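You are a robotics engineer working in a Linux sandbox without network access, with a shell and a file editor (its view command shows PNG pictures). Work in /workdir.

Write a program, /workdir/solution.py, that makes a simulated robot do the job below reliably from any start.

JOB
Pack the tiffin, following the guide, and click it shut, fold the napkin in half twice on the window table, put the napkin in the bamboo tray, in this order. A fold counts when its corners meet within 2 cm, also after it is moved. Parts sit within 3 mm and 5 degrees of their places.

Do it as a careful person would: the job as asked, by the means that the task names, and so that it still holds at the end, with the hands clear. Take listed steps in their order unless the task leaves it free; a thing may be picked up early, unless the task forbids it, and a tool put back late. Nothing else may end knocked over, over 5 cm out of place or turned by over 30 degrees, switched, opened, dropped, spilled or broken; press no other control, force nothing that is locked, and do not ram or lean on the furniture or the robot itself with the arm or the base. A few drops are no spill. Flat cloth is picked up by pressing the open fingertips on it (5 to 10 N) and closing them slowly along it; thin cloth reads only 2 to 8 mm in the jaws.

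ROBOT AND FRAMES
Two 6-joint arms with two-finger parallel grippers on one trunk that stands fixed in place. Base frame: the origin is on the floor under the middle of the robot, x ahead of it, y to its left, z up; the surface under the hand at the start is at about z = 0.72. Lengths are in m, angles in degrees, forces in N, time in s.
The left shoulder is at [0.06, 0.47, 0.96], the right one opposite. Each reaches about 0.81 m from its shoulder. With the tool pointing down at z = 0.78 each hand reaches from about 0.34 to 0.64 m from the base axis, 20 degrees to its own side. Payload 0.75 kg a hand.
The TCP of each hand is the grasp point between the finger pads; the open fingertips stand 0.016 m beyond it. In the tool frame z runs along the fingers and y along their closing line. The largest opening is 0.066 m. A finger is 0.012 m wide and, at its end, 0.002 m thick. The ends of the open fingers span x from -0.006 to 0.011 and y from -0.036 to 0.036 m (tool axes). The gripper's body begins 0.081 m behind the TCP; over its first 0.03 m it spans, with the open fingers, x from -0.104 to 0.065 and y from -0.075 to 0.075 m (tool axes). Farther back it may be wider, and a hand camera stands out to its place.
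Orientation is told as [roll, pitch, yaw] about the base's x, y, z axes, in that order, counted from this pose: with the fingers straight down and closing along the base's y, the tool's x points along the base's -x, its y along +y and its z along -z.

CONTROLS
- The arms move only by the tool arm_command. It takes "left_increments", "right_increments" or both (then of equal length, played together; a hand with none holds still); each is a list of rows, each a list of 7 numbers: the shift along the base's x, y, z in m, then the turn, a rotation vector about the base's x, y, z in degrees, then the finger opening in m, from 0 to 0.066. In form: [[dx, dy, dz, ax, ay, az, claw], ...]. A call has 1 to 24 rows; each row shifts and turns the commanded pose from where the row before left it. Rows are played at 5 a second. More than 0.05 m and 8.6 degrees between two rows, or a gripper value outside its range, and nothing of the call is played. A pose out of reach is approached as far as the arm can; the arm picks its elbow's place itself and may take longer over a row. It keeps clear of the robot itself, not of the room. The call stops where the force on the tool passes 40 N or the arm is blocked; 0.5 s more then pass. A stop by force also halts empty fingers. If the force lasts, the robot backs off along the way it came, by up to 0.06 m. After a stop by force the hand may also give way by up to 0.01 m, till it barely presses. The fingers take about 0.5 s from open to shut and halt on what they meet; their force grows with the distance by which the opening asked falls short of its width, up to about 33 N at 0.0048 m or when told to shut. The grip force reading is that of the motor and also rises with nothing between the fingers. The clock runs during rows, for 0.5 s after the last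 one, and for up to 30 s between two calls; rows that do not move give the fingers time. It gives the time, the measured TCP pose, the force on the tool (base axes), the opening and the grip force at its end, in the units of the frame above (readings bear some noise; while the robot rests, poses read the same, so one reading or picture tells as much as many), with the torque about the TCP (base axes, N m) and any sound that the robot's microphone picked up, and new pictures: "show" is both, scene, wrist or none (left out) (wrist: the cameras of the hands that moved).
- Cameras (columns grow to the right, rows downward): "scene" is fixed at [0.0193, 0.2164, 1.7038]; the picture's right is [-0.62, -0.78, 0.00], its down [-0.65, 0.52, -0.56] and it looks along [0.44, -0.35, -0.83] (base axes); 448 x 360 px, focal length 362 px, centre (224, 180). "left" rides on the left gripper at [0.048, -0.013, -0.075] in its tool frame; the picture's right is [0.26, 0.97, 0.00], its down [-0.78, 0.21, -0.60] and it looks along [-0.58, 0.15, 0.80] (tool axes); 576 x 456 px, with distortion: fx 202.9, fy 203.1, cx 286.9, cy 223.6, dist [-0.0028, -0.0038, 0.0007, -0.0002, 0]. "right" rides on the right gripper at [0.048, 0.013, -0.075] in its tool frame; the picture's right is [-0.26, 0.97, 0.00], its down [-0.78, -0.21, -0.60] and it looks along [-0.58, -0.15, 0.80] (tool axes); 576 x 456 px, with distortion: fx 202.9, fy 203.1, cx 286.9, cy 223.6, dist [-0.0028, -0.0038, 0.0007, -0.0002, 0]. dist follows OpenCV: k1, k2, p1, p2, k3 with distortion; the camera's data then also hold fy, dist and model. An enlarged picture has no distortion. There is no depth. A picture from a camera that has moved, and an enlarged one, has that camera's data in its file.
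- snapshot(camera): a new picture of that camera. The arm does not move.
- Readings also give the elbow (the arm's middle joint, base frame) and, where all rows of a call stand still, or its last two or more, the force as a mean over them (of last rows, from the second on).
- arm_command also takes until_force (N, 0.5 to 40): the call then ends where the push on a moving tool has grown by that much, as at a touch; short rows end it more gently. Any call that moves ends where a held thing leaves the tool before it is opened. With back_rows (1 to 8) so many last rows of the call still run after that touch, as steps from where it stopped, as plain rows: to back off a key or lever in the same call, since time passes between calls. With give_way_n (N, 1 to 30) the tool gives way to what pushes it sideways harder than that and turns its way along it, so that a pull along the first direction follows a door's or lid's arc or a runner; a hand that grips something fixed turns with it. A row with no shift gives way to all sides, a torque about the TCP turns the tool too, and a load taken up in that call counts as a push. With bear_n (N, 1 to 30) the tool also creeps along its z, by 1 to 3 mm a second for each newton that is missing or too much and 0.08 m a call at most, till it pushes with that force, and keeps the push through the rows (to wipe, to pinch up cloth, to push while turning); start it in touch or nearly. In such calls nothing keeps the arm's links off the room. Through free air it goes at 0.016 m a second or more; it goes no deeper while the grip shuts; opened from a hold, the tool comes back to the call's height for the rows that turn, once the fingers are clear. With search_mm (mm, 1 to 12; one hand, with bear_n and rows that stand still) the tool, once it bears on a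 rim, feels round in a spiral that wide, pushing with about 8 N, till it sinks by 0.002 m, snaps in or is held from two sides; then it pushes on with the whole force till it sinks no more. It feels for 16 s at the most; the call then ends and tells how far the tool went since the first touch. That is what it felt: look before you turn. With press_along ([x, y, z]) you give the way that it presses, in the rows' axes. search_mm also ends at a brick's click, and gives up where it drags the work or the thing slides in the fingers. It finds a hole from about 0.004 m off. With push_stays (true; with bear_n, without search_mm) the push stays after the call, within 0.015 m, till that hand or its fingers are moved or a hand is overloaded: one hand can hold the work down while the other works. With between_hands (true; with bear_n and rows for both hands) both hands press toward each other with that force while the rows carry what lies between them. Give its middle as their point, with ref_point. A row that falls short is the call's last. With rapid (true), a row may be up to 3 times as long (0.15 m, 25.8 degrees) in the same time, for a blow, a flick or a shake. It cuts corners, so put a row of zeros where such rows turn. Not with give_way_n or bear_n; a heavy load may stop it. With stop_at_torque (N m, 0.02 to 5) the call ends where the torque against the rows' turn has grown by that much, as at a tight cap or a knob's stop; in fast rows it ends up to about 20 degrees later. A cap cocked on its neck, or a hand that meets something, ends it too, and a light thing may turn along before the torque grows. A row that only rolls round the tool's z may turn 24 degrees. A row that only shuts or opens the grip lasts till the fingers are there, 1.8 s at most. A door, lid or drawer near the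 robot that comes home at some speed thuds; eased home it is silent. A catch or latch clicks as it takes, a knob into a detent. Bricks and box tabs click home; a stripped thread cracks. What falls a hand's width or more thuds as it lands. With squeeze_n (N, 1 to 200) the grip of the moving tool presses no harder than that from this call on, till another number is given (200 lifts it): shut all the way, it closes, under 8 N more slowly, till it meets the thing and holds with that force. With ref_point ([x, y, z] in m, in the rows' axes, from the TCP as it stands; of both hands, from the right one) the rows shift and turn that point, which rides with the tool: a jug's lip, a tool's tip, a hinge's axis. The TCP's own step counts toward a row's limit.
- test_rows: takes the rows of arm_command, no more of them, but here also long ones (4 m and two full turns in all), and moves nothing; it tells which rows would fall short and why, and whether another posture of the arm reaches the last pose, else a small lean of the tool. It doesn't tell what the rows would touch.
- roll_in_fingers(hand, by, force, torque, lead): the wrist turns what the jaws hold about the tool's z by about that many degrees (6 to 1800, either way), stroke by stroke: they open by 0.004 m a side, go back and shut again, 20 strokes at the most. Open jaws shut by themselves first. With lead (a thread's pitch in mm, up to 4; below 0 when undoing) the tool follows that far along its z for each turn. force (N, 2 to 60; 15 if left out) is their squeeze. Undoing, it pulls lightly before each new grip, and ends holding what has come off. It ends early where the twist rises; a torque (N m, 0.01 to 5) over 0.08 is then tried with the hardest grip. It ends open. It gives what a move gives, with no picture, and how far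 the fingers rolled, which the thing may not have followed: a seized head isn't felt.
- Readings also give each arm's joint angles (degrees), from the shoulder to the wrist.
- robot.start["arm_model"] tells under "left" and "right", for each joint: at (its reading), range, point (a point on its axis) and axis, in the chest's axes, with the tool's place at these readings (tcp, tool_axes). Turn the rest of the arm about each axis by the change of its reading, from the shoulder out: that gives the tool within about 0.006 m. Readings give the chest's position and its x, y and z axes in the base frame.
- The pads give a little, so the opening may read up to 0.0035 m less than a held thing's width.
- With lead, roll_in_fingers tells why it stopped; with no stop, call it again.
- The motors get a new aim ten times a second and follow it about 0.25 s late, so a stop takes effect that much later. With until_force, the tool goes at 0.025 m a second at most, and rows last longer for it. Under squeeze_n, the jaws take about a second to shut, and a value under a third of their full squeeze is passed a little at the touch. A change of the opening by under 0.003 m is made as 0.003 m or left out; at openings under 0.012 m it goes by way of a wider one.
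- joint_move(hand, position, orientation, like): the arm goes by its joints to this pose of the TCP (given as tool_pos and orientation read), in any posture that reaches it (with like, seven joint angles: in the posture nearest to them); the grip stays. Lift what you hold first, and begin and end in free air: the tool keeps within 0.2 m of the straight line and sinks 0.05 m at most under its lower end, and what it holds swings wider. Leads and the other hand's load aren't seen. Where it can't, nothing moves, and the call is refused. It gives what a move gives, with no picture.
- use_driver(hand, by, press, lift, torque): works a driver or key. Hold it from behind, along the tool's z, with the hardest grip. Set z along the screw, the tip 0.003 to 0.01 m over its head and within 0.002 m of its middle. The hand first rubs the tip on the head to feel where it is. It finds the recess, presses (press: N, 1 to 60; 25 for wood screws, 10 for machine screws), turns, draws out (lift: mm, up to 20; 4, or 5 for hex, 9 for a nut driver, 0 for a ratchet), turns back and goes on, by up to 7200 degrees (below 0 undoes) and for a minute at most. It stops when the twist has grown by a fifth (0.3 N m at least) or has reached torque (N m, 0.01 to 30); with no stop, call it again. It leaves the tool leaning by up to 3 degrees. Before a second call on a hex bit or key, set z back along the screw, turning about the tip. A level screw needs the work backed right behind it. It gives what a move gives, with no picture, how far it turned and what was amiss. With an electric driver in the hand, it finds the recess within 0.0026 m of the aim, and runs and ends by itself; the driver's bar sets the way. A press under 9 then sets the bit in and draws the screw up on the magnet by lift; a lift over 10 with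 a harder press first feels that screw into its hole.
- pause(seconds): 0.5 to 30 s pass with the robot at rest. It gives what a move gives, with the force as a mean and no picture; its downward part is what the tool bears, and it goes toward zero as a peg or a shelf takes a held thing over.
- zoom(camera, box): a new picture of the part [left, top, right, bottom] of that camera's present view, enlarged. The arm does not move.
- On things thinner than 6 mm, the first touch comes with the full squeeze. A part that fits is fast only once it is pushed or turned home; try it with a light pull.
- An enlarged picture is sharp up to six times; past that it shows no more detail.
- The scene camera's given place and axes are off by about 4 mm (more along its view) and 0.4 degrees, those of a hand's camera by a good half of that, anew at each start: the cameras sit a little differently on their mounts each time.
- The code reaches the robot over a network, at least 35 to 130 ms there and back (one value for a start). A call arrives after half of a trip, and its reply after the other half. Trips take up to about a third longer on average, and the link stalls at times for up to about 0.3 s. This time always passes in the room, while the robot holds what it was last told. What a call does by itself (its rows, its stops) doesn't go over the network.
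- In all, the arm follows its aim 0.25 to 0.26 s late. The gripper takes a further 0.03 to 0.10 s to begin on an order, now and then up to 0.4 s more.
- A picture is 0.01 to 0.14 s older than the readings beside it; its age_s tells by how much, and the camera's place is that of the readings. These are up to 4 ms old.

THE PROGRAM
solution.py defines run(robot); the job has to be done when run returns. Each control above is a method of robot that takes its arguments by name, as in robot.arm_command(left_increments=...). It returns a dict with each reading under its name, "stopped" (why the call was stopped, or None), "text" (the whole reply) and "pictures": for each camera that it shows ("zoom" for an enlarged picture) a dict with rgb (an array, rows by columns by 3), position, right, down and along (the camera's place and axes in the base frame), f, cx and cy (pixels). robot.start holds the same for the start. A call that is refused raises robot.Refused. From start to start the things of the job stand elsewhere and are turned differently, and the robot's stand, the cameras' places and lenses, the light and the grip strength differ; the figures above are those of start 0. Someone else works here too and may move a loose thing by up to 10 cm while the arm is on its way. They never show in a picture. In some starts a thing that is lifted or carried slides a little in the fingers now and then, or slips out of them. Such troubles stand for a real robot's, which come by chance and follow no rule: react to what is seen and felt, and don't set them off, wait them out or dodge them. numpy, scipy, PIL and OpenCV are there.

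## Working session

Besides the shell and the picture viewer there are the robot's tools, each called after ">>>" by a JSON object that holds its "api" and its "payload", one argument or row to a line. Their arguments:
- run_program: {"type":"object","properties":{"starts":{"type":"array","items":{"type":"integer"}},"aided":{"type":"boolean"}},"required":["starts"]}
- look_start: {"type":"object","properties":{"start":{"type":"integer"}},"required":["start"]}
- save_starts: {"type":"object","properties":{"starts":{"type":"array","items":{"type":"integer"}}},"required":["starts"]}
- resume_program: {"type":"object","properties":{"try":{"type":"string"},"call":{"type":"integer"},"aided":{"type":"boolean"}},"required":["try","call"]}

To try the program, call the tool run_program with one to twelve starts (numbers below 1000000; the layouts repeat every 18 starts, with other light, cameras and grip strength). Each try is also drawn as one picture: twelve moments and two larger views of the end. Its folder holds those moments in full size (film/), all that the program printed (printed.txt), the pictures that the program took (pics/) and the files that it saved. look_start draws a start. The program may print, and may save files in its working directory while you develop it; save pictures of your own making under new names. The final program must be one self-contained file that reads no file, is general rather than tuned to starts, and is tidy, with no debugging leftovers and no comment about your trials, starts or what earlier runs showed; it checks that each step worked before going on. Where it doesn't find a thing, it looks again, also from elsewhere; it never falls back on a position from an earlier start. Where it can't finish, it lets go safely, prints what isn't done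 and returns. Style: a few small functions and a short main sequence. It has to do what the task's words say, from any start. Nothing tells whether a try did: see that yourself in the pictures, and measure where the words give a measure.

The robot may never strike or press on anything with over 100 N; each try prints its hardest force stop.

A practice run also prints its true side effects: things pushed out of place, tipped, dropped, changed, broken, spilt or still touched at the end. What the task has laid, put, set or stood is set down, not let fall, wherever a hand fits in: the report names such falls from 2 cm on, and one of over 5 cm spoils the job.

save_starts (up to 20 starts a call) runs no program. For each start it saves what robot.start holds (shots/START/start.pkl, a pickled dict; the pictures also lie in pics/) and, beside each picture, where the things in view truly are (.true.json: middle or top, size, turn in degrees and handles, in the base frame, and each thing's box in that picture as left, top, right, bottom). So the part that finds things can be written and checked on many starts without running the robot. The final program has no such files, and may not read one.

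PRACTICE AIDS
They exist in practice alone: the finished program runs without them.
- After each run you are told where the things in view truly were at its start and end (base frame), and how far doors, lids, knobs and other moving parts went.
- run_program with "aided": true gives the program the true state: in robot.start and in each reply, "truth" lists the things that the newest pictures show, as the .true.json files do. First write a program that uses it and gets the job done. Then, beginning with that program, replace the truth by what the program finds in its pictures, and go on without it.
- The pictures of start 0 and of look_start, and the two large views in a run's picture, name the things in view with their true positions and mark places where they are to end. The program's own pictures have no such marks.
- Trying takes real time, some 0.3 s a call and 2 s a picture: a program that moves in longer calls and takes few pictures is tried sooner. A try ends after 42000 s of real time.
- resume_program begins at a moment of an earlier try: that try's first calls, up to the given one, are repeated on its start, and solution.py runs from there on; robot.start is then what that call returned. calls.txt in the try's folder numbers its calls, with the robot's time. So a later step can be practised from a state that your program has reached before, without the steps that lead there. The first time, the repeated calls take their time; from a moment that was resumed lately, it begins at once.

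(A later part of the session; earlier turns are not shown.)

>>> {"api": "run_program", "payload": {
  "starts": [3,5,10,14],
  "aided": true
}}

```text
start 3: the program ran to its end; ended at 174 s after 120 calls; force stops 0; side effects: none; picture: runs/039_start3/film.png
truly, at the start (base frame, m): yellow rice tin middle [0.53, -0.465, 0.752], turned -90.0 degrees; roti roll middle [0.294, -0.465, 0.739], turned 0.0 degrees; roti roll middle [0.354, -0.465, 0.739], turned 0.0 degrees; roti roll middle [0.426, -0.442, 0.739], turned 148.0 degrees; laddoo sweet middle [0.501, -0.255, 0.747], turned -90.0 degrees; laddoo sweet middle [0.501, -0.33, 0.747], turned -90.0 degrees; laddoo sweet middle [0.593, -0.206, 0.747], turned 36.0 degrees; laddoo sweet middle [0.569, -0.33, 0.747], turned -90.0 degrees; red tiffin tin middle [0.335, -0.602, 0.752], turned -90.0 degrees; green tiffin tin middle [0.42, -0.728, 0.755], turned -90.0 degrees; tiffin lid middle [0.52, -0.615, 0.744], turned -90.0 degrees; napkin middle [0.433, 0.092, 0.72], its own corners [[0.309, 0.237, 0.721], [0.288, -0.022, 0.721], [0.55, -0.046, 0.721], [0.571, 0.213, 0.722]], 100% lying open; window table top [0.605, -0.45, 0.72], turned -90.0 degrees; tray top [0.367, -0.265, 0.733], turned -88.0 degrees; bamboo tray middle [0.367, -0.265, 0.739], turned -88.0 degrees; blue board middle [0.435, -0.49, 0.724], turned -90.0 degrees
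truly, at the end (base frame, m): yellow rice tin middle [0.53, -0.465, 0.752], turned -90.0 degrees; roti roll middle [0.294, -0.465, 0.739], turned 0.0 degrees; roti roll middle [0.354, -0.465, 0.739], turned 0.0 degrees; roti roll middle [0.426, -0.442, 0.739], turned 148.0 degrees; laddoo sweet middle [0.501, -0.255, 0.747], turned -90.0 degrees; laddoo sweet middle [0.501, -0.33, 0.747], turned -90.0 degrees; laddoo sweet middle [0.593, -0.206, 0.747], turned 36.0 degrees; laddoo sweet middle [0.569, -0.33, 0.747], turned -90.0 degrees; red tiffin tin middle [0.335, -0.602, 0.752], turned -90.0 degrees; green tiffin tin middle [0.42, -0.728, 0.755], turned -90.0 degrees; tiffin lid middle [0.52, -0.615, 0.744], turned -90.0 degrees; napkin middle [0.356, -0.011, 0.726], its own corners [[0.443, -0.06, 0.721], [0.413, -0.059, 0.722], [0.408, -0.074, 0.721], [0.411, -0.085, 0.721]], 30% lying open; window table top [0.605, -0.45, 0.72], turned -90.0 degrees; tray top [0.367, -0.265, 0.733], turned -88.0 degrees; bamboo tray middle [0.367, -0.265, 0.739], turned -88.0 degrees; blue board middle [0.435, -0.49, 0.724], turned -90.0 degrees
calib 286 0.24
calibL 123 0.37
survey [436, 96] [269, 265] -5 true [438, 91]
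   corners [[-7, 4], [-1, 4]]
   corners [[2, 1], [-2, 1]]
   pressed ([[-2, 0, 0], [-1, 0, 3]], [-0.7, -0.6])
   closed [(0.0026, 3.2), (0.0033, 6.3)]
   shut [[-2, -1, 0], [-3, 2, 3]] len [260, 260, 213, 191]
   lifted [0.0015, 0.0019] len [261, 260, 196, 205]
hang t=88 {'21': 26, '30': 32}
down t=94 {'21': 24, '30': 35}
left t=98 {'21': 19, '30': 26} [[527, 16, 723], [266, 5, 721], [248, -1, 721], [508, -2, 721]] 0.735
CALL fold1 done 102.2
survey [390, 62] [275, 146] 1 true [388, 62]
   corners [[1, 1], [-4, 2]]
   pressed ([[-2, 0, 2], [-1, -3, 5]], [-0.4, 0.4])
  !! t=124.5 ['stopped in row 4 (left hand): the held thing left the tool; the commanded pose is now the measured one']
   closed [(0.0237, 1.6), (0.0229, 0.3)]
   closed [(0.0059, 4.4), (0.0074, 3.2)]
   closed [(0.007, 3.7), (0.0026, 23.3)]
   closed [(0.0063, 4.6), (0.0026, 23.3)]
   shut [[2, -6, 2], [2, 5, 4]] len [230, 211, 13, 38]
   lifted [0.0019, 0.0026] len [216, 199, 14, 37]
hang t=157 {'10': 38, '20': 41, '21': 18, '30': 37, '31': 19, '32': 34}
down t=163 {'10': 30, '20': 39, '21': 16, '30': 41, '31': 25, '32': 11}
left t=167 {'10': 30, '20': 38, '21': 16, '30': 41, '31': 26, '32': 11} [[443, -60, 721], [413, -59, 722], [408, -74, 721], [411, -85, 721]] 0.745
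end t=174 {'10': 30, '20': 38, '21': 16, '30': 41, '31': 26, '32': 11} [[443, -60, 721], [413, -59, 722], [408, -74, 721], [411, -85, 721]] 0.745
CALL fold2 done 170.5

start 5: the program ran to its end; ended at 188 s after 123 calls; force stops 0; side effects: none; picture: runs/039_start5/film.png
truly, at the start (base frame, m): yellow rice tin middle [0.549, -0.444, 0.752], turned -105.0 degrees; roti roll middle [0.294, -0.465, 0.739], turned 0.0 degrees; roti roll middle [0.353, -0.445, 0.739], turned -95.0 degrees; roti roll middle [0.414, -0.465, 0.739], turned 0.0 degrees; laddoo sweet middle [0.514, -0.217, 0.747], turned 164.0 degrees; laddoo sweet middle [0.501, -0.33, 0.747], turned -90.0 degrees; laddoo sweet middle [0.569, -0.255, 0.747], turned -90.0 degrees; laddoo sweet middle [0.599, -0.312, 0.747], turned -76.0 degrees; red tiffin tin middle [0.335, -0.602, 0.752], turned -90.0 degrees; green tiffin tin middle [0.42, -0.728, 0.755], turned -90.0 degrees; tiffin lid middle [0.52, -0.615, 0.744], turned -90.0 degrees; napkin middle [0.371, 0.098, 0.72], its own corners [[0.254, 0.249, 0.721], [0.221, -0.009, 0.721], [0.481, -0.046, 0.721], [0.514, 0.212, 0.722]], 100% lying open; window table top [0.605, -0.45, 0.72], turned -90.0 degrees; tray top [0.367, -0.292, 0.733], turned -90.0 degrees; bamboo tray middle [0.367, -0.292, 0.739], turned -90.0 degrees; blue board middle [0.435, -0.49, 0.724], turned -90.0 degrees
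truly, at the end (base frame, m): yellow rice tin middle [0.549, -0.444, 0.752], turned -105.0 degrees; roti roll middle [0.294, -0.465, 0.739], turned 0.0 degrees; roti roll middle [0.353, -0.445, 0.739], turned -95.0 degrees; roti roll middle [0.414, -0.465, 0.739], turned 0.0 degrees; laddoo sweet middle [0.514, -0.217, 0.747], turned 164.0 degrees; laddoo sweet middle [0.501, -0.33, 0.747], turned -90.0 degrees; laddoo sweet middle [0.569, -0.255, 0.747], turned -90.0 degrees; laddoo sweet middle [0.599, -0.312, 0.747], turned -76.0 degrees; red tiffin tin middle [0.335, -0.602, 0.752], turned -90.0 degrees; green tiffin tin middle [0.42, -0.728, 0.755], turned -90.0 degrees; tiffin lid middle [0.52, -0.615, 0.744], turned -90.0 degrees; napkin middle [0.356, -0.014, 0.724], its own corners [[0.429, -0.083, 0.721], [0.425, -0.053, 0.721], [0.399, -0.082, 0.721], [0.42, -0.077, 0.724]], 29% lying open; window table top [0.605, -0.45, 0.72], turned -90.0 degrees; tray top [0.367, -0.292, 0.733], turned -90.0 degrees; bamboo tray middle [0.367, -0.292, 0.739], turned -90.0 degrees; blue board middle [0.435, -0.49, 0.724], turned -90.0 degrees
calib 249 0.25
calibL 169 0.32
survey [375, 102] [269, 266] -8 true [380, 97]
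   corners [[-12, 5], [-8, 3]]
   corners [[3, 0], [-2, 2]]
   pressed ([[-1, 0, 2], [-1, -2, 0]], [-0.5, -0.4])
   closed [(0.0022, 7.1), (0.0045, 8.5)]
   closed [(0.0022, 7.1), (0.0022, 5.9)]
   shut [[0, 0, 2], [-1, -2, 0]] len [260, 261, 230, 228]
   lifted [0.0022, 0.0022] len [261, 259, 215, 210]
hang t=93 {'21': 5, '30': 19}
down t=99 {'21': 11, '30': 7}
left t=103 {'21': 11, '30': 6} [[519, -10, 722], [259, -3, 721], [259, -14, 721], [519, -4, 723]] 0.735
CALL fold1 done 107.1
survey [391, 55] [268, 140] 0 true [395, 53]
   corners [[1, 2], [-2, -2]]
   pressed ([[-1, 2, 4], [1, 0, 3]], [-0.4, 0.4])
   closed [(0.0078, 19.6), (0.004, 10.2)]
   closed [(0.0066, 8.9), (0.004, 10.2)]
   closed [(0.0059, 5.2), (0.004, 10.2)]
   closed [(0.004, 10.0), (0.004, 10.2)]
   shut [[0, 2, 4], [1, 0, 3]] len [230, 214, 20, 8]
   lifted [0.0022, 0.0035] len [212, 194, 25, 9]
hang t=164 {'10': 13, '20': 27, '21': 24, '30': 11, '31': 7, '32': 27}
down t=172 {'10': 33, '20': 32, '21': 40, '30': 8, '31': 25, '32': 32}
left t=180 {'10': 30, '20': 30, '21': 39, '30': 11, '31': 25, '32': 22} [[429, -83, 721], [425, -53, 721], [399, -82, 721], [420, -77, 724]] 0.747
end t=188 {'10': 30, '20': 30, '21': 39, '30': 11, '31': 25, '32': 22} [[429, -83, 721], [425, -53, 721], [399, -82, 721], [420, -77, 724]] 0.747
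CALL fold2 done 183.7

start 10: the program ran to its end; ended at 178 s after 131 calls; force stops 0; side effects: none; picture: runs/039_start10/film.png
truly, at the start (base frame, m): yellow rice tin middle [0.535, -0.452, 0.752], turned -88.0 degrees; roti roll middle [0.299, -0.459, 0.739], turned 2.0 degrees; roti roll middle [0.359, -0.457, 0.739], turned 2.0 degrees; roti roll middle [0.406, -0.439, 0.739], turned 9.0 degrees; laddoo sweet middle [0.5, -0.243, 0.747], turned -88.0 degrees; laddoo sweet middle [0.512, -0.302, 0.747], turned 120.0 degrees; laddoo sweet middle [0.584, -0.214, 0.747], turned -130.0 degrees; laddoo sweet middle [0.574, -0.297, 0.747], turned 79.0 degrees; red tiffin tin middle [0.343, -0.595, 0.752], turned -88.0 degrees; green tiffin tin middle [0.432, -0.718, 0.755], turned -88.0 degrees; tiffin lid middle [0.529, -0.603, 0.744], turned -88.0 degrees; napkin middle [0.437, 0.136, 0.72], its own corners [[0.295, 0.264, 0.721], [0.307, 0.004, 0.721], [0.57, 0.013, 0.721], [0.558, 0.272, 0.722]], 100% lying open; window table top [0.605, -0.45, 0.72], turned -90.0 degrees; tray top [0.367, -0.284, 0.733], turned -88.0 degrees; blue board middle [0.44, -0.48, 0.724], turned -88.0 degrees; bamboo tray middle [0.367, -0.284, 0.739], turned -88.0 degrees
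truly, at the end (base frame, m): yellow rice tin middle [0.535, -0.452, 0.752], turned -88.0 degrees; roti roll middle [0.299, -0.459, 0.739], turned 2.0 degrees; roti roll middle [0.359, -0.457, 0.739], turned 2.0 degrees; roti roll middle [0.406, -0.439, 0.739], turned 9.0 degrees; laddoo sweet middle [0.5, -0.243, 0.747], turned -88.0 degrees; laddoo sweet middle [0.512, -0.302, 0.747], turned 120.0 degrees; laddoo sweet middle [0.584, -0.214, 0.747], turned -130.0 degrees; laddoo sweet middle [0.574, -0.297, 0.747], turned 79.0 degrees; red tiffin tin middle [0.343, -0.595, 0.752], turned -88.0 degrees; green tiffin tin middle [0.432, -0.718, 0.755], turned -88.0 degrees; tiffin lid middle [0.529, -0.603, 0.744], turned -88.0 degrees; napkin middle [0.373, -0.011, 0.724], its own corners [[0.458, -0.058, 0.721], [0.43, -0.06, 0.722], [0.435, -0.06, 0.721], [0.442, -0.081, 0.721]], 31% lying open; window table top [0.605, -0.45, 0.72], turned -90.0 degrees; tray top [0.367, -0.284, 0.733], turned -88.0 degrees; bamboo tray middle [0.367, -0.284, 0.739], turned -88.0 degrees; blue board middle [0.44, -0.48, 0.724], turned -88.0 degrees
calib 282 0.23
calibL 200 0.39
survey [431, 139] [275, 267] 1 true [437, 136]
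   slid [355, -42, 728]
survey [393, 70] [275, 267] 4 true [395, 68]
   corners [[-7, 5], [-6, 5]]
   corners [[-4, 1], [-4, 1]]
   pressed ([[-4, 0, 6], [1, 3, 4]], [-0.3, -0.4])
   closed [(0.0022, 5.6), (0.0022, 5.8)]
   shut [[-7, -1, 6], [0, 5, 3]] len [261, 259, 231, 229]
   lifted [0.0022, 0.0022] len [260, 260, 210, 212]
hang t=105 {'21': 17, '30': 23}
down t=114 {'21': 15, '30': 25}
left t=118 {'21': 15, '30': 24} [[535, 8, 722], [276, -18, 721], [262, -22, 721], [522, -12, 721]] 0.732
CALL fold1 done 121.5
survey [392, 51] [277, 148] 4 true [391, 51]
   corners [[-6, -1], [-7, 0]]
   pressed ([[0, 0, 8], [1, 2, 6]], [-0.4, 0.2])
   closed [(0.0022, 5.7), (0.0037, 5.1)]
   shut [[-1, -3, 8], [2, 3, 6]] len [232, 225, 11, 25]
   lifted [0.002, 0.0037] len [214, 209, 11, 27]
hang t=156 {'10': 35, '20': 21, '21': 15, '30': 31, '31': 16, '32': 13}
down t=162 {'10': 27, '20': 22, '21': 5, '30': 26, '31': 23, '32': 21}
left t=171 {'10': 28, '20': 23, '21': 5, '30': 28, '31': 24, '32': 22} [[458, -58, 721], [430, -60, 722], [435, -60, 721], [442, -81, 721]] 0.741
end t=178 {'10': 28, '20': 23, '21': 5, '30': 28, '31': 24, '32': 22} [[458, -58, 721], [430, -60, 722], [435, -60, 721], [442, -81, 721]] 0.741
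CALL fold2 done 174.8

start 14: the program crashed; ended at 178 s after 126 calls; force stops 0; side effects: none; picture: runs/039_start14/film.png
truly, at the start (base frame, m): yellow rice tin middle [0.58, -0.415, 0.752], turned -90.0 degrees; roti roll middle [0.344, -0.415, 0.739], turned 0.0 degrees; roti roll middle [0.401, -0.389, 0.739], turned -39.0 degrees; roti roll middle [0.464, -0.415, 0.739], turned 0.0 degrees; laddoo sweet middle [0.551, -0.205, 0.747], turned -90.0 degrees; laddoo sweet middle [0.551, -0.28, 0.747], turned -90.0 degrees; laddoo sweet middle [0.622, -0.187, 0.747], turned -172.0 degrees; laddoo sweet middle [0.607, -0.252, 0.747], turned 122.0 degrees; red tiffin tin middle [0.385, -0.552, 0.752], turned -90.0 degrees; green tiffin tin middle [0.47, -0.678, 0.755], turned -90.0 degrees; tiffin lid middle [0.57, -0.565, 0.744], turned -90.0 degrees; napkin middle [0.516, 0.141, 0.72], its own corners [[0.357, 0.246, 0.721], [0.407, -0.009, 0.721], [0.666, 0.039, 0.721], [0.615, 0.294, 0.722]], 100% lying open; tray top [0.417, -0.242, 0.733], turned -90.0 degrees; blue board middle [0.485, -0.44, 0.724], turned -90.0 degrees; bamboo tray middle [0.417, -0.242, 0.739], turned -90.0 degrees
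truly, at the end (base frame, m): yellow rice tin middle [0.58, -0.415, 0.752], turned -90.0 degrees; roti roll middle [0.344, -0.415, 0.739], turned 0.0 degrees; roti roll middle [0.401, -0.389, 0.739], turned -39.0 degrees; roti roll middle [0.464, -0.415, 0.739], turned 0.0 degrees; laddoo sweet middle [0.551, -0.205, 0.747], turned -90.0 degrees; laddoo sweet middle [0.551, -0.28, 0.747], turned -90.0 degrees; laddoo sweet middle [0.622, -0.187, 0.747], turned -172.0 degrees; laddoo sweet middle [0.607, -0.252, 0.747], turned 122.0 degrees; red tiffin tin middle [0.385, -0.552, 0.752], turned -90.0 degrees; green tiffin tin middle [0.47, -0.678, 0.755], turned -90.0 degrees; tiffin lid middle [0.57, -0.565, 0.744], turned -90.0 degrees; napkin middle [0.372, 0.065, 0.721], its own corners [[0.51, 0.009, 0.722], [0.25, -0.003, 0.72], [0.247, -0.007, 0.72], [0.506, 0.017, 0.723]], 53% lying open; tray top [0.417, -0.242, 0.733], turned -90.0 degrees; bamboo tray middle [0.417, -0.242, 0.739], turned -90.0 degrees
calib 275 0.26
calibL 211 0.3
survey [517, 137] [275, 277] 10 true [521, 140]
   slid [357, -20, 721]
survey [446, 78] [281, 270] 10 true [444, 78]
   slid [375, -10, 721]
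survey [446, 79] [282, 269] 10 true [444, 78]
   slid [380, -11, 722]
survey [444, 79] [281, 269] 10 true [443, 79]
   corners [[-9, 3], [-4, 4]]
   corners [[-1, 4], [1, 3]]
   pressed ([[-1, 1, 1], [3, 3, 8]], [-0.5, -0.3])
   closed [(0.0024, 6.9), (0.0028, 4.0)]
   shut [[-1, 1, 1], [3, 4, 7]] len [260, 261, 231, 227]
   lifted [0.0024, 0.0016] len [261, 260, 217, 207]
hang t=147 {'21': 24, '30': 12}
down t=157 {'21': 4, '30': 9}
left t=163 {'21': 5, '30': 9} [[510, 9, 722], [250, -3, 720], [247, -7, 720], [506, 17, 723]] 0.732
CALL fold1 done 166.9
survey [377, 67] [302, 140] 4 true [377, 64]
   corners [None, [21, 4]]
Traceback (most recent call last):
  File "solution.py", line 900, in run
    napkin_steps(d,[1,2])
    ~~~~~~~~~~~~^^^^^^^^^
  File "solution.py", line 894, in napkin_steps
    box=survey(L,P(.41,.03,TABLE_Z)); second_fold(L,R,box); park(L); park(R); DEBUG('end'); print('CALL fold2 done',L.reply['t'])
                                      ~~~~~~~~~~~^^^^^^^^^
  File "solution.py", line 781, in second_fold
    fold(box, rots, (0.018, 0.03), at((0.33, -0.01), TABLE_Z), np.pi, 0.21)
    ~~~~^^^^^^^^^^^^^^^^^^^^^^^^^^^^^^^^^^^^^^^^^^^^^^^^^^^^^^^^^^^^^^^^^^^
  File "solution.py", line 764, in fold
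    spots = {arm: edge_middle(Cloth([look(arm)], spots[arm], 0.2), spots[arm], inward[arm]) + inset * inward[arm]
                  ~~~~~~~~~~~^^^^^^^^^^^^^^^^^^^^^^^^^^^^^^^^^^^^^^^^^^^^^^^^^^^^^^^^^^^^^^
  File "solution.py", line 751, in edge_middle
    raise Trouble("a corner of the napkin is not in sight")
<run_path>.Trouble: a corner of the napkin is not in sight
```

```bash
cd /workdir; ls runs/039_start5 runs/039_start5/* | head -60; cat mont.py; cat runs/028_start*/printed.txt | cut -c1-220 | head -50
```

```text
runs/039_start5/calls.txt
runs/039_start5/film.png
runs/039_start5/printed.txt
runs/039_start5/solution.py
runs/039_start5/state.pkl
runs/039_start5/z_00_shut.png
runs/039_start5/z_01_lifted.png
runs/039_start5/z_02_grip_left.png
runs/039_start5/z_03_grip_right.png
runs/039_start5/z_04_hang.png
runs/039_start5/z_05_down.png
runs/039_start5/z_06_left.png
runs/039_start5/z_07_shut.png
runs/039_start5/z_08_lifted.png
runs/039_start5/z_09_grip_left.png
runs/039_start5/z_10_grip_right.png
runs/039_start5/z_11_hang.png
runs/039_start5/z_12_down.png
runs/039_start5/z_13_left.png
runs/039_start5/z_14_end.png

runs/039_start5:
calls.txt
film
film.png
pics
printed.txt
solution.py
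state.pkl
z_00_shut.png
z_01_lifted.png
z_02_grip_left.png
z_03_grip_right.png
z_04_hang.png
z_05_down.png
z_06_left.png
z_07_shut.png
z_08_lifted.png
z_09_grip_left.png
z_10_grip_right.png
z_11_hang.png
z_12_down.png
z_13_left.png
z_14_end.png

runs/039_start5/film:
00_0s.png
01_14s.png
02_33s.png
03_45s.png
04_60s.png
05_75s.png
06_92s.png
07_103s.png
08_117s.png
09_135s.png
10_169s.png
11_188s.png

runs/039_start5/pics:
import sys,glob
from PIL import Image, ImageDraw
def mont(fs,out='v/a.png',cols=3,w=448):
    ims=[Image.open(f).convert('RGB') if isinstance(f,str) else Image.fromarray(f) for f in fs]
    h=max(int(im.size[1]*w/im.size[0]) for im in ims)
    cols=min(cols,len(ims))
    W=Image.new('RGB',(w*cols,h*((len(ims)+cols-1)//cols)))
    for i,im in enumerate(ims):
        im=im.resize((w,int(im.size[1]*w/im.size[0])),Image.LANCZOS)
        if isinstance(fs[i],str): ImageDraw.Draw(im).text((3,3),fs[i].split('/')[-1],fill=(255,255,0))
        W.paste(im,((i%cols)*w,(i//cols)*h))
    W.save(out)
if __name__=='__main__':
    cols=int(sys.argv[1]); w=int(sys.argv[2])
    mont(sys.argv[3:],cols=cols,w=w)
calib [ 0.224 -0.447  0.337 -0.607 -2.065 -1.723] [-1.178 -1.702  0.65  -5.014 -0.211  0.05 ] 276 0.29736270189361436
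calibL [-1.653 -0.581  1.188  2.325  1.343  0.32 ] [-0.12   2.565  2.011  2.244  0.057 -1.541] 209 0.29080490745031073
   nap survey (array([0.53 , 0.137, 0.72 ]), array([0.282, 0.271]), np.float64(0.15711014251872787)) [[357, 246, 721], [407, -9, 721], [666, 39, 721], [615, 294, 722]] 0.722 1.0
     L [301. 499. 935.] 0.066 R [ 359. -279.  966.] 0.04 
   nap  [[357, 246, 721], [407, -9, 721], [666, 39, 721], [615, 294, 722]] 0.722 1.0
corner left [0.37  0.249 0.72 ] [0.354 0.25  0.72 ]
   nap  [[357, 246, 721], [407, -9, 721], [666, 39, 721], [615, 294, 722]] 0.722 1.0
corner right [ 0.412 -0.019  0.72 ] [ 0.414 -0.005  0.72 ]
   pressed [(array([0.364, 0.237, 0.721]), np.float64(2.6)), (array([0.422, 0.012, 0.728]), np.float64(2.6))]
   shut [(array([0.385, 0.235, 0.721]), np.float64(5.3), 0.002), (array([0.439, 0.024, 0.728]), np.float64(5.8), 0.0016)]
   nap pinched [[389, 238, 750], [437, 6, 740], [657, 42, 721], [606, 298, 722]] 0.752 0.93
     L [384. 238. 740.] 0.002 R [439.  22. 748.] 0.0016 
holds [array([ 0.027, -0.014]), array([0.029, 0.015])] 0.2184257434843826
   nap hang [[539, 96, 982], [304, 100, 976], [299, 116, 742], [552, 76, 743]] 0.988 0.12
     L [533.  98. 970.] 0.002 R [324.  96. 985.] 0.0016 
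   nap laid [[528, -64, 822], [293, -69, 812], [309, 101, 721], [565, 58, 721]] 0.827 0.64
     L [527. -64. 810.] 0.002 R [313. -70. 817.] 0.0016 
   nap  [[532, 10, 784], [295, 10, 767], [309, 101, 721], [565, 58, 721]] 0.789 0.57
corner left [0.542 0.083 0.72 ] [0.561 0.067 0.72 ]
   nap  [[532, 10, 784], [295, 10, 767], [309, 101, 721], [565, 58, 721]] 0.789 0.57
corner right [0.3  0.08 0.72] [0.315 0.103 0.72 ]
   nap down [[544, 33, 746], [309, 71, 724], [308, 100, 721], [565, 59, 721]] 0.751 0.52
     L [540.  39. 734.] 0.002 R [327.  70. 735.] 0.0016 
   pressed [(array([0.543, 0.037, 0.731]), np.float64(0.7)), (array([0.33 , 0.074, 0.736]), np.float64(-1.1))]
  !! t=91.3 ['right hand out of reach, approached as far as the arm can: row 3 (row 3: joint 2 at its end (1 is at the shoulder); short by 0.002 m and 0.0 degrees)']
   shut [(array([0.554, 0.055, 0.722]), np.float64(-0.7), 0.012), (array([0.306, 0.089, 0.734]), np.float64(-0.8), 0.0116)]
Traceback (most recent call last):
  File "solution.py", line 910, in run
    napkin_steps(d,[1,2,3])
    ~~~~~~~~~~~~^^^^^^^^^^^
  File "solution.py", line 902, in napkin_steps
    first_fold(L,R,box,edge); box=survey(L,R,edge); print('CALL fold1 done',R.reply['t'])
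    ~~~~~~~~~~^^^^^^^^^^^^^^
  File "solution.py", line 788, in first_fold
    fold(holds, pose, at((max(NEAREST, table_edge) + 0.022 + NAPKIN / 2, 0.085), TABLE_Z), heading(-np.pi / 2))
    ~~~~^^^^^^^^^^^^^^^^^^^^^^^^^^^^^^^^^^^^^^^^^^^^^^^^^^^^^^^^^^^^^^^^^^^^^^^^^^^^^^^^^^^^^^^^^^^^^^^^^^^^^^^
  File "solution.py", line 771, in fold
    lay_off(holds, back)
    ~~~~~~~^^^^^^^^^^^^^
  File "solution.py", line 702, in lay_off
    settle({arm: (arm.pos + 0.04 * UP, arm.rot) for arm in hands}, 0.006)
    ~~~~~~^^^^^^^^^^^^^^^^^^^^^^^^^^^^^^^^^^^^^^^^^^^^^^^^^^^^^^^^^^^^^^^
  File "solution.py", line 251, in settle
    sweep({arm: [goal] for arm, goal in goals.items()})
    ~~~~~^^^^^^^^^^^^^^^^^^^^^^^^^^^^^^^^^^^^^^^^^^^^^^
  File "solution.py", line 245, in sweep
```

```bash
cd /workdir; r=runs/039_start5; python3 mont.py 4 400 $r/z_02* $r/z_03* $r/z_04* $r/z_06* $r/z_07* $r/z_09* $r/z_10* $r/z_11* $r/z_12* $r/z_14* runs/039_start10/z_14* runs/039_start3/z_14*
```

```text
(no output)
```

View /workdir/v/a.png

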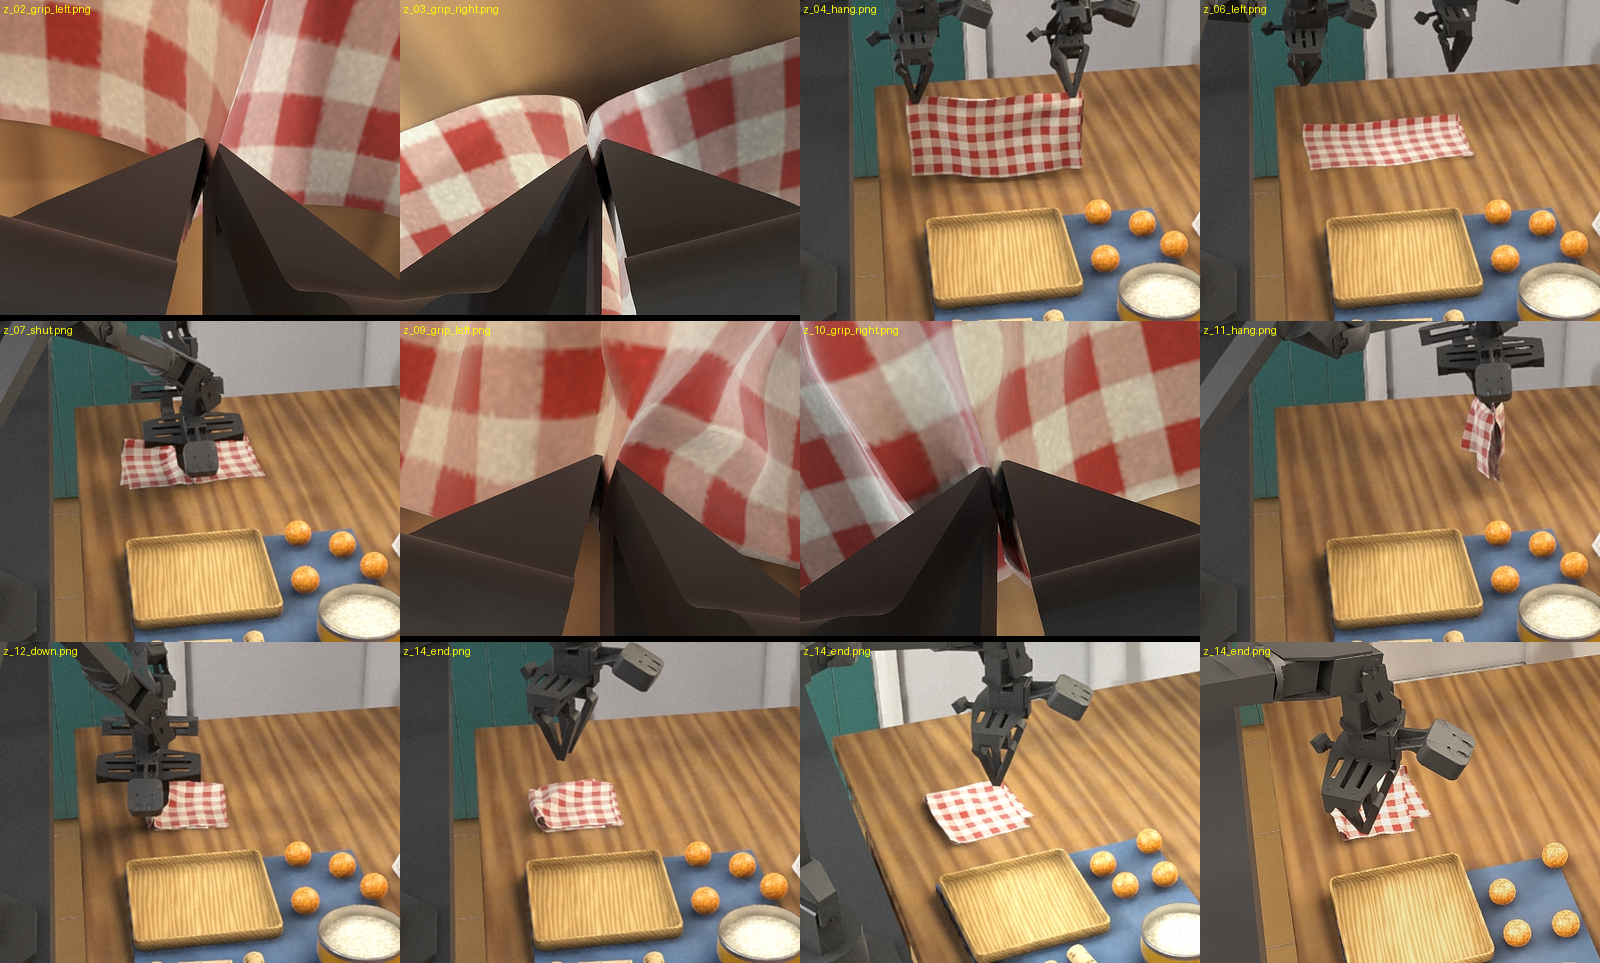

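```bash
cd /workdir; cat off.py; for n in 3 5 10 14; do cp runs/039_start$n/state.pkl data/s39_$n.pkl; done; cat > a.py <<'E'
import pickle,numpy as np
from mont import mont
st=pickle.load(open('data/s39_5.pkl','rb'))
print([(i,e['tag'],e['side'][0]) for i,e in enumerate(st['log'])])
mont([e['pic']['rgb'] for e in st['log'] if e['tag'] in('pressed','shut')],cols=4,w=400)
E
python3 a.py
```

```text
import pickle, numpy as np, cv2
exec(open('lib.py').read()); exec(open('t_common.py').read())
from mont import mont
class FakeRobot:
    def __init__(s,start): s.start=start
def load(f,start=0):
    st=pickle.load(open(f,'rb')); s0=pickle.load(open(f'shots/{start%18}/start.pkl','rb')); s0['arm_model']=st['model']
    d=Dev(FakeRobot(s0),f); d.views=[]
    for e in st['log']:
        A=d.R if e['side']=='right' else d.L; A.q=e['q']; A.width=e['width']; v=View(e['pic'],A); v.tag=e['tag']; v.truth=e['truth']; d.views.append(v)
    return d
def draw(v,pts,col=(0,255,0),im=None,r=2):
    im=np.uint8(np.clip(v.rgb,0,255)).copy() if im is None else im
    for p in v.project(np.array(pts,float).reshape(-1,3)):
        if abs(p).max()<2000: cv2.circle(im,tuple(np.int32(p*16)),r*16,col,1,cv2.LINE_AA,4)
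    return im
def ortho(v,c,half,z=0.721,cell=0.0005,pts=()):
    P=Plan(c[:2],half,cell); im,seen=P.lay(v,v.rgb,z); im=np.uint8(np.clip(im,0,255)).copy()
    for p in pts:
        u=(np.array(p[:2])-P.xy[0,0])/cell; cv2.drawMarker(im,(int(round(u[1])),int(round(u[0]))),(0,255,0),cv2.MARKER_CROSS,9,1)
    return im[::-1,::-1].copy()
def showcloth(v,c,half=.16,pts=()):
    C=Cloth([v],c,half); im=ortho(v,c,half,z=.722,cell=.001)[::-1,::-1].copy()
    im[~C.mask]//=2
    for p in C.rim: u=np.int32(np.round((p-C.plan.xy[0,0])/.001)); im[u[0],u[1]]=(0,255,255)
    for p in pts:
        if p is not None: u=(p[:2]-C.plan.xy[0,0])/.001; cv2.circle(im,(int(round(u[1])),int(round(u[0]))),3,(0,0,255),-1)
    return im[::-1,::-1].copy()
[(0, 'survey', 'r'), (1, 'survey', 'r'), (2, 'survey', 'r'), (3, 'survey', 'r'), (4, 'survey', 'r'), (5, 'survey', 'r'), (6, 'left', 'l'), (7, 'left', 'l'), (8, 'left', 'l'), (9, 'left', 'l'), (10, 'left', 'l'), (11, '', 'l'), (12, '', 'l'), (13, '', 'l'), (14, '', 'r'), (15, 'above', 'l'), (16, 'above', 'r'), (17, 'touched', 'l'), (18, 'touched', 'r'), (19, 'pressed', 'l'), (20, 'pressed', 'r'), (21, 'shut', 'l'), (22, 'shut', 'r'), (23, '', 'l'), (24, '', 'r'), (25, '', 'l'), (26, '', 'l'), (27, '', 'l'), (28, '', 'r'), (29, 'above', 'l'), (30, 'above', 'r'), (31, 'touched', 'l'), (32, 'touched', 'r'), (33, 'pressed', 'l'), (34, 'pressed', 'r'), (35, 'shut', 'l'), (36, 'shut', 'r'), (37, '', 'l'), (38, '', 'r')]
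```

View /workdir/v/a.png

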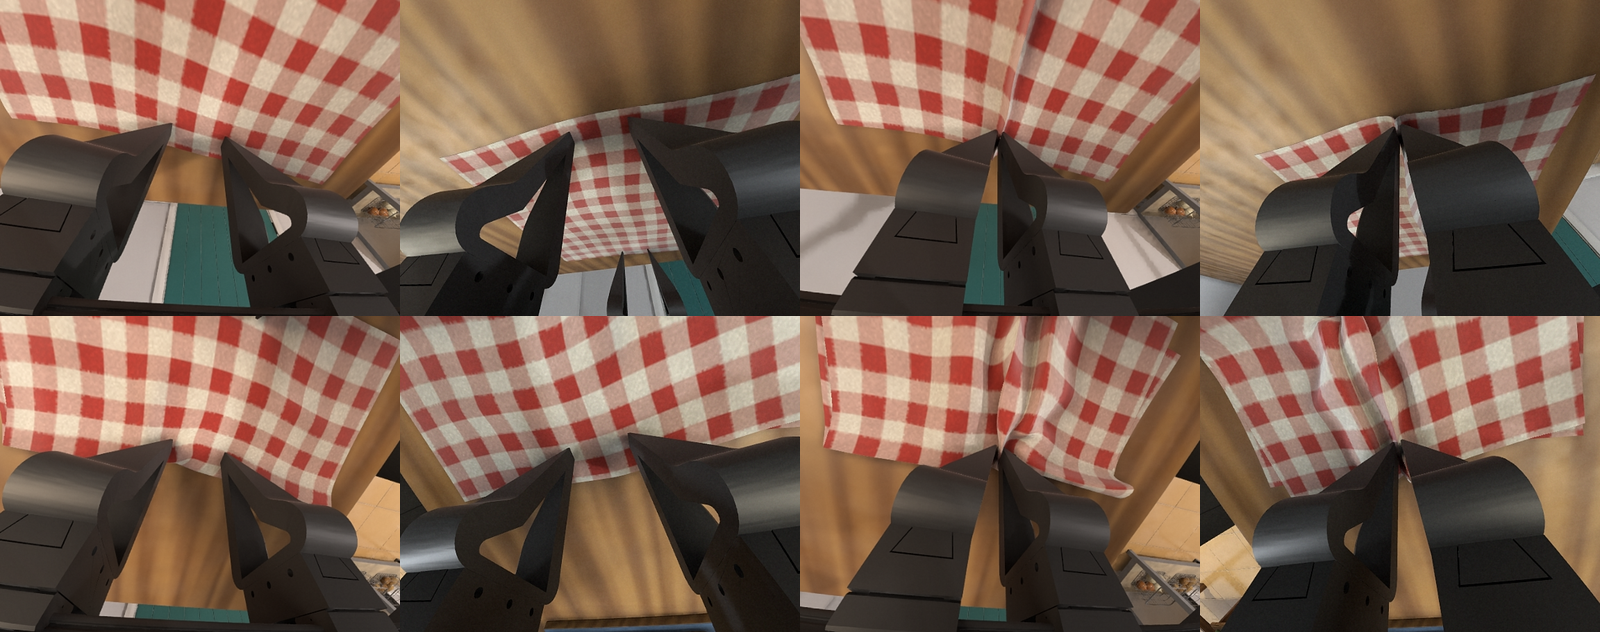

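```bash
cd /workdir; for r in runs/015* runs/017*; do echo $r; grep -v calib $r/printed.txt | cut -c1-170 | head -34; done; sed -n 1,62p t_nap.py | cut -c1-220 | grep -n "def \|release\|open" | head -20
```

```text
runs/015_start14
   nap  [[357, 246, 721], [407, -9, 721], [666, 39, 721], [615, 294, 722]] 0.722 1.0
press pos [370.7 245.1 737.1] tilt [-0.1 -0.2] F [-3.6  2.7 17. ] w 0.0232 gf 0.0 None []
shut pos [372.5 245.6 737.1] tilt [ 0.1 -0.3] F [-0.7 -0.2 10.1] w 0.0016 gf 33.3 None []
   nap  [[375, 252, 720], [397, -3, 721], [656, 46, 721], [600, 300, 722]] 0.728 1.0
   nap  [[375, 252, 734], [394, -1, 721], [653, 45, 721], [600, 300, 722]] 0.74 1.0
up pos [372.1 246.2 750.8] tilt [-0.2  0.1] F [-0.4 -0.2 -7.4] w 0.0016 gf 33.2 None []
press pos [405.5  14.2 743.1] tilt [1.5 2.1] F [-10.2 -13.8  11.7] w 0.024 gf 0.0 None []
shut pos [406.8  14.  743.5] tilt [1.8 2.1] F [ 0.   0.1 10. ] w 0.0012 gf 11.8 None []
   nap  [[378, 250, 738], [402, 8, 730], [641, 26, 721], [602, 283, 722]] 0.744 0.98
   nap  [[378, 250, 738], [403, 7, 744], [640, 26, 721], [603, 284, 722]] 0.744 0.99
up pos [407.6  12.8 757.1] tilt [1.1 1.6] F [10.2 13.5 -5.7] w 0.0012 gf 11.5 None []
   nap pinched [[378, 250, 738], [403, 7, 744], [640, 26, 721], [603, 284, 722]] 0.744 0.99
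     L [372.08 246.17 750.75] 0.0016 R [407.55  12.82 757.06] 0.0012 None
0.23603379407161837
   nap hang [[407, 221, 974], [397, -11, 980], [427, -9, 722], [432, 245, 745]] 0.98 0.15
     L [403.13 214.2  988.89] 0.0016 R [402.49  -8.79 992.32] 0.0012 None
   nap turned [[516, 87, 977], [260, 101, 985], [272, 102, 729], [529, 79, 744]] 0.985 0.09
     L [503.84  92.84 992.25] 0.0016 R [270.22  96.2  999.78] 0.0012 None
   nap lay [[512, -10, 878], [255, 2, 875], [282, 97, 721], [538, 57, 721]] 0.881 0.43
     L [498.11  -0.77 891.54] 0.0016 R [266.36   0.63 888.86] 0.0012 None
   nap laid [[513, -85, 828], [255, -71, 830], [281, 90, 721], [539, 59, 721]] 0.83 0.7
     L [498.56 -71.76 838.65] 0.0016 R [265.82 -70.7  841.69] 0.0012 None
   nap over [[541, 1, 789], [282, 15, 789], [284, 66, 721], [543, 72, 721]] 0.793 0.54
     L [527.09  10.94 803.8 ] 0.0016 R [292.24  15.11 802.32] 0.0012 None
   nap down [[545, 55, 727], [285, 53, 731], [286, 68, 721], [542, 78, 721]] 0.738 0.53
     L [530.02  62.49 743.16] 0.0016 R [294.57  54.42 745.39] 0.0012 None
   nap open [[521, 74, 722], [273, 57, 726], [275, 65, 721], [533, 77, 721]] 0.735 0.52
     L [538.9   73.46 742.44] 0.02 R [283.55  59.77 745.38] 0.0196 None
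   nap done [[520, 75, 722], [269, 57, 726], [274, 66, 721], [533, 77, 721]] 0.735 0.52
     L [537.93  80.64 836.71] 0.02 R [286.    68.71 837.23] 0.0196 None
runs/017_start0
   nap  [[334, 235, 721], [253, -12, 721], [502, -97, 721], [582, 150, 722]] 0.722 1.0
pinch left press [352. 218. 738.] shut [355. 215. 738.] 0.0018 up [355. 217. 749.] 0.0014 32.7
   nap  [[357, 226, 733], [251, -8, 721], [502, -88, 721], [566, 164, 722]] 0.739 0.97
pinch right press [277.   4. 738.] shut [281.  10. 738.] 0.0014 up [280.   8. 746.] 0.0014 32.8
   nap  [[360, 224, 737], [267, -7, 722], [477, -99, 721], [566, 145, 722]] 0.744 0.93
W 0.21869008286789857
   nap turned [[504, 121, 982], [253, 144, 979], [243, 147, 759], [497, 114, 761]] 0.988 0.14
     L [488. 116. 995.] 0.0014 R [ 268.  129. 1001.] 0.0014 
   nap laid [[497, -54, 822], [249, -55, 810], [249, 92, 721], [508, 67, 721]] 0.825 0.66
     L [484. -57. 829.] 0.0014 R [266. -63. 833.] 0.0014 
   nap over [[501, 22, 795], [249, 22, 771], [249, 88, 721], [508, 70, 721]] 0.795 0.55
     L [491.  16. 801.] 0.0014 R [267.  16. 796.] 0.0014 
   nap down [[497, 72, 735], [248, 89, 721], [249, 101, 721], [506, 67, 721]] 0.737 0.49
     L [486.  67. 741.] 0.0014 R [265.  77. 738.] 0.0014 
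   nap fold1 [[500, 81, 725], [247, 95, 721], [248, 101, 721], [505, 67, 722]] 0.734 0.51
     L [487.  83. 824.] 0.0299 R [262.  91. 837.] 0.0302 
pinch left press [268.  83. 739.] shut [271.  81. 739.] 0.0018 up [269.  83. 748.] 0.0018 33.0
   nap  [[488, 102, 722], [256, 90, 736], [248, 98, 721], [505, 67, 722]] 0.745 0.5
pinch right press [260. -22. 737.] shut [261. -20. 737.] 0.0014 up [261. -21. 748.] 0.0011 33.5
   nap  [[476, 93, 722], [253, 85, 730], [241, 106, 721], [494, 50, 721]] 0.754 0.49
   nap pinched [[476, 93, 722], [253, 85, 730], [241, 106, 721], [494, 50, 721]] 0.754 0.48
     L [267.  91. 745.] 0.0018 R [261. -21. 748.] 0.0011 
[0.   0.05 0.  ]
   nap hang [[273, 81, 766], [234, 75, 982], [221, -24, 863], [257, -27, 737]] 0.996 0.15
     L [248.  71. 994.] 0.0018 R [249. -30. 995.] 0.0011 
   nap laid [[306, 71, 725], [409, 82, 822], [350, -8, 742], [278, -38, 723]] 0.835 0.31
     L [423.  79. 837.] 0.0018 R [428. -40. 839.] 0.0011 
Traceback (most recent call last):
  File "solution.py", line 630, in run
    fold1(d); fold2(d)
1:def P(x,y,z): return np.array([x,y,z],float)
3:def pinch(d,A,corner,u,v,yaw,w=0.03,out=0.005,inset=0.012,slide=0.0,force=7):
5:    A.opening=w; A.move(g+[0,0,.05],rot); A.move(g+[0,0,.014],rot,step=.015,within=.0015); d.look(A,'pinch')
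7:    A.opening=0; A.send([[*(u*slide*w/12),0,0,0,x] for x in np.linspace(w,0,7)[1:]]+[[0]*7]*4,bear_n=force); p1=A.pos; w1=A.width
11:def shot(d,tag,pic=True):
14:def release(d,w=.03):
15:    L,R=d.L,d.R; L.opening=R.opening=w
17:def fold1(d):
23:    def go(*ms,step=.02):
31:    release(d); together({A:[(A.pos+[0,.01,.1],A.rot)] for A in(L,R)}); d.look(L,'done'); d.look(R,'done'); shot(d,'fold1')
32:def fold2(d):
42:    def go(*ms,step=.02): together({L:[(m+s-rl[:,2]*TIP,rl) for m in ms],R:[(m-s-rr[:,2]*TIP,rr) for m in ms]},step)
50:    release(d); together({L:[(L.pos+[0,.03,.1],L.rot)],R:[(R.pos+[0,-.03,.1],R.rot)]}); d.look(L,'done2'); d.look(R,'done2'); shot(d,'fold2')
51:def scoop(d,A,start,u,yaw,lean=20,w=0.03,travel=0.032,force=6,slide_first=False):
55:    A.opening=w; A.move(g+[0,0,.05],rot); A.move(g+[0,0,.012],rot,step=.015,within=.0015)
58:    slide=travel-w/2*np.cos(D(lean)); A.opening=0
```

```bash
cd /workdir; cat > a.py <<'E'
from off import *
def checks(view,centre,half=.24):
    plan=Plan(centre[:2],half,.001); rgb,seen=plan.lay(view,view.rgb,TABLE_Z+.001)
    red,green,blue=np.moveaxis(rgb,2,0); tone=cv2.GaussianBlur((red-2*green+blue)/(red+green+blue+20),(0,0),1)
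    top=cv2.dilate(tone,disc(12)); mask=np.uint8((tone>.68*top)&(top>.15))
    mask=cv2.morphologyEx(mask,cv2.MORPH_OPEN,disc(2))
    n,labels,stats,mid=cv2.connectedComponentsWithStats(mask)
    hidden=np.bincount(labels[cv2.dilate(np.uint8(seen<.5),disc(4))>0],minlength=n)>0
    keep=(stats[:,4]>120)&(stats[:,4]<270)&~hidden
    xy=plan.xy[0,0]+mid[keep][:,::-1]*.001
    pts=np.c_[xy,np.full(len(xy),TABLE_Z+.001)]
    pts=pts[np.linalg.norm(pts-view.pos,axis=1)<2.2*(view.pos[2]-TABLE_Z)]
    return view.project(pts)
if __name__=='__main__':
  for n in (3,5):
    d=load(f'data/s39_{n}.pkl',n); c=np.array([o for o in d.views[11].truth if o['name']=='napkin'][0]['centre'])
    ims=[]
    for i in (6,7,8,9,10,11,12,13,14,19,20):
        v=d.views[i]; px=checks(v,c); print(i,v.tag,len(px),end='; '); g=v.ground(px,.721) if len(px) else []
        ims.append(ortho(v,c,.2,cell=.001,pts=g))
    if n==5: mont(ims,cols=6,w=270)
E
python3 a.py
```

```text
6 left 5; 7 left 12; 8 left 13; 9 left 0; 10 left 0; 11  1; 12  0; 13  14; 14  18; 19 pressed 10; 20 pressed 9; 6 left 27; 7 left 40; 8 left 26; 9 left 16; 10 left 8; 11  28; 12  18; 13  22; 14  20; 19 pressed 14; 20 pressed 9; 
```

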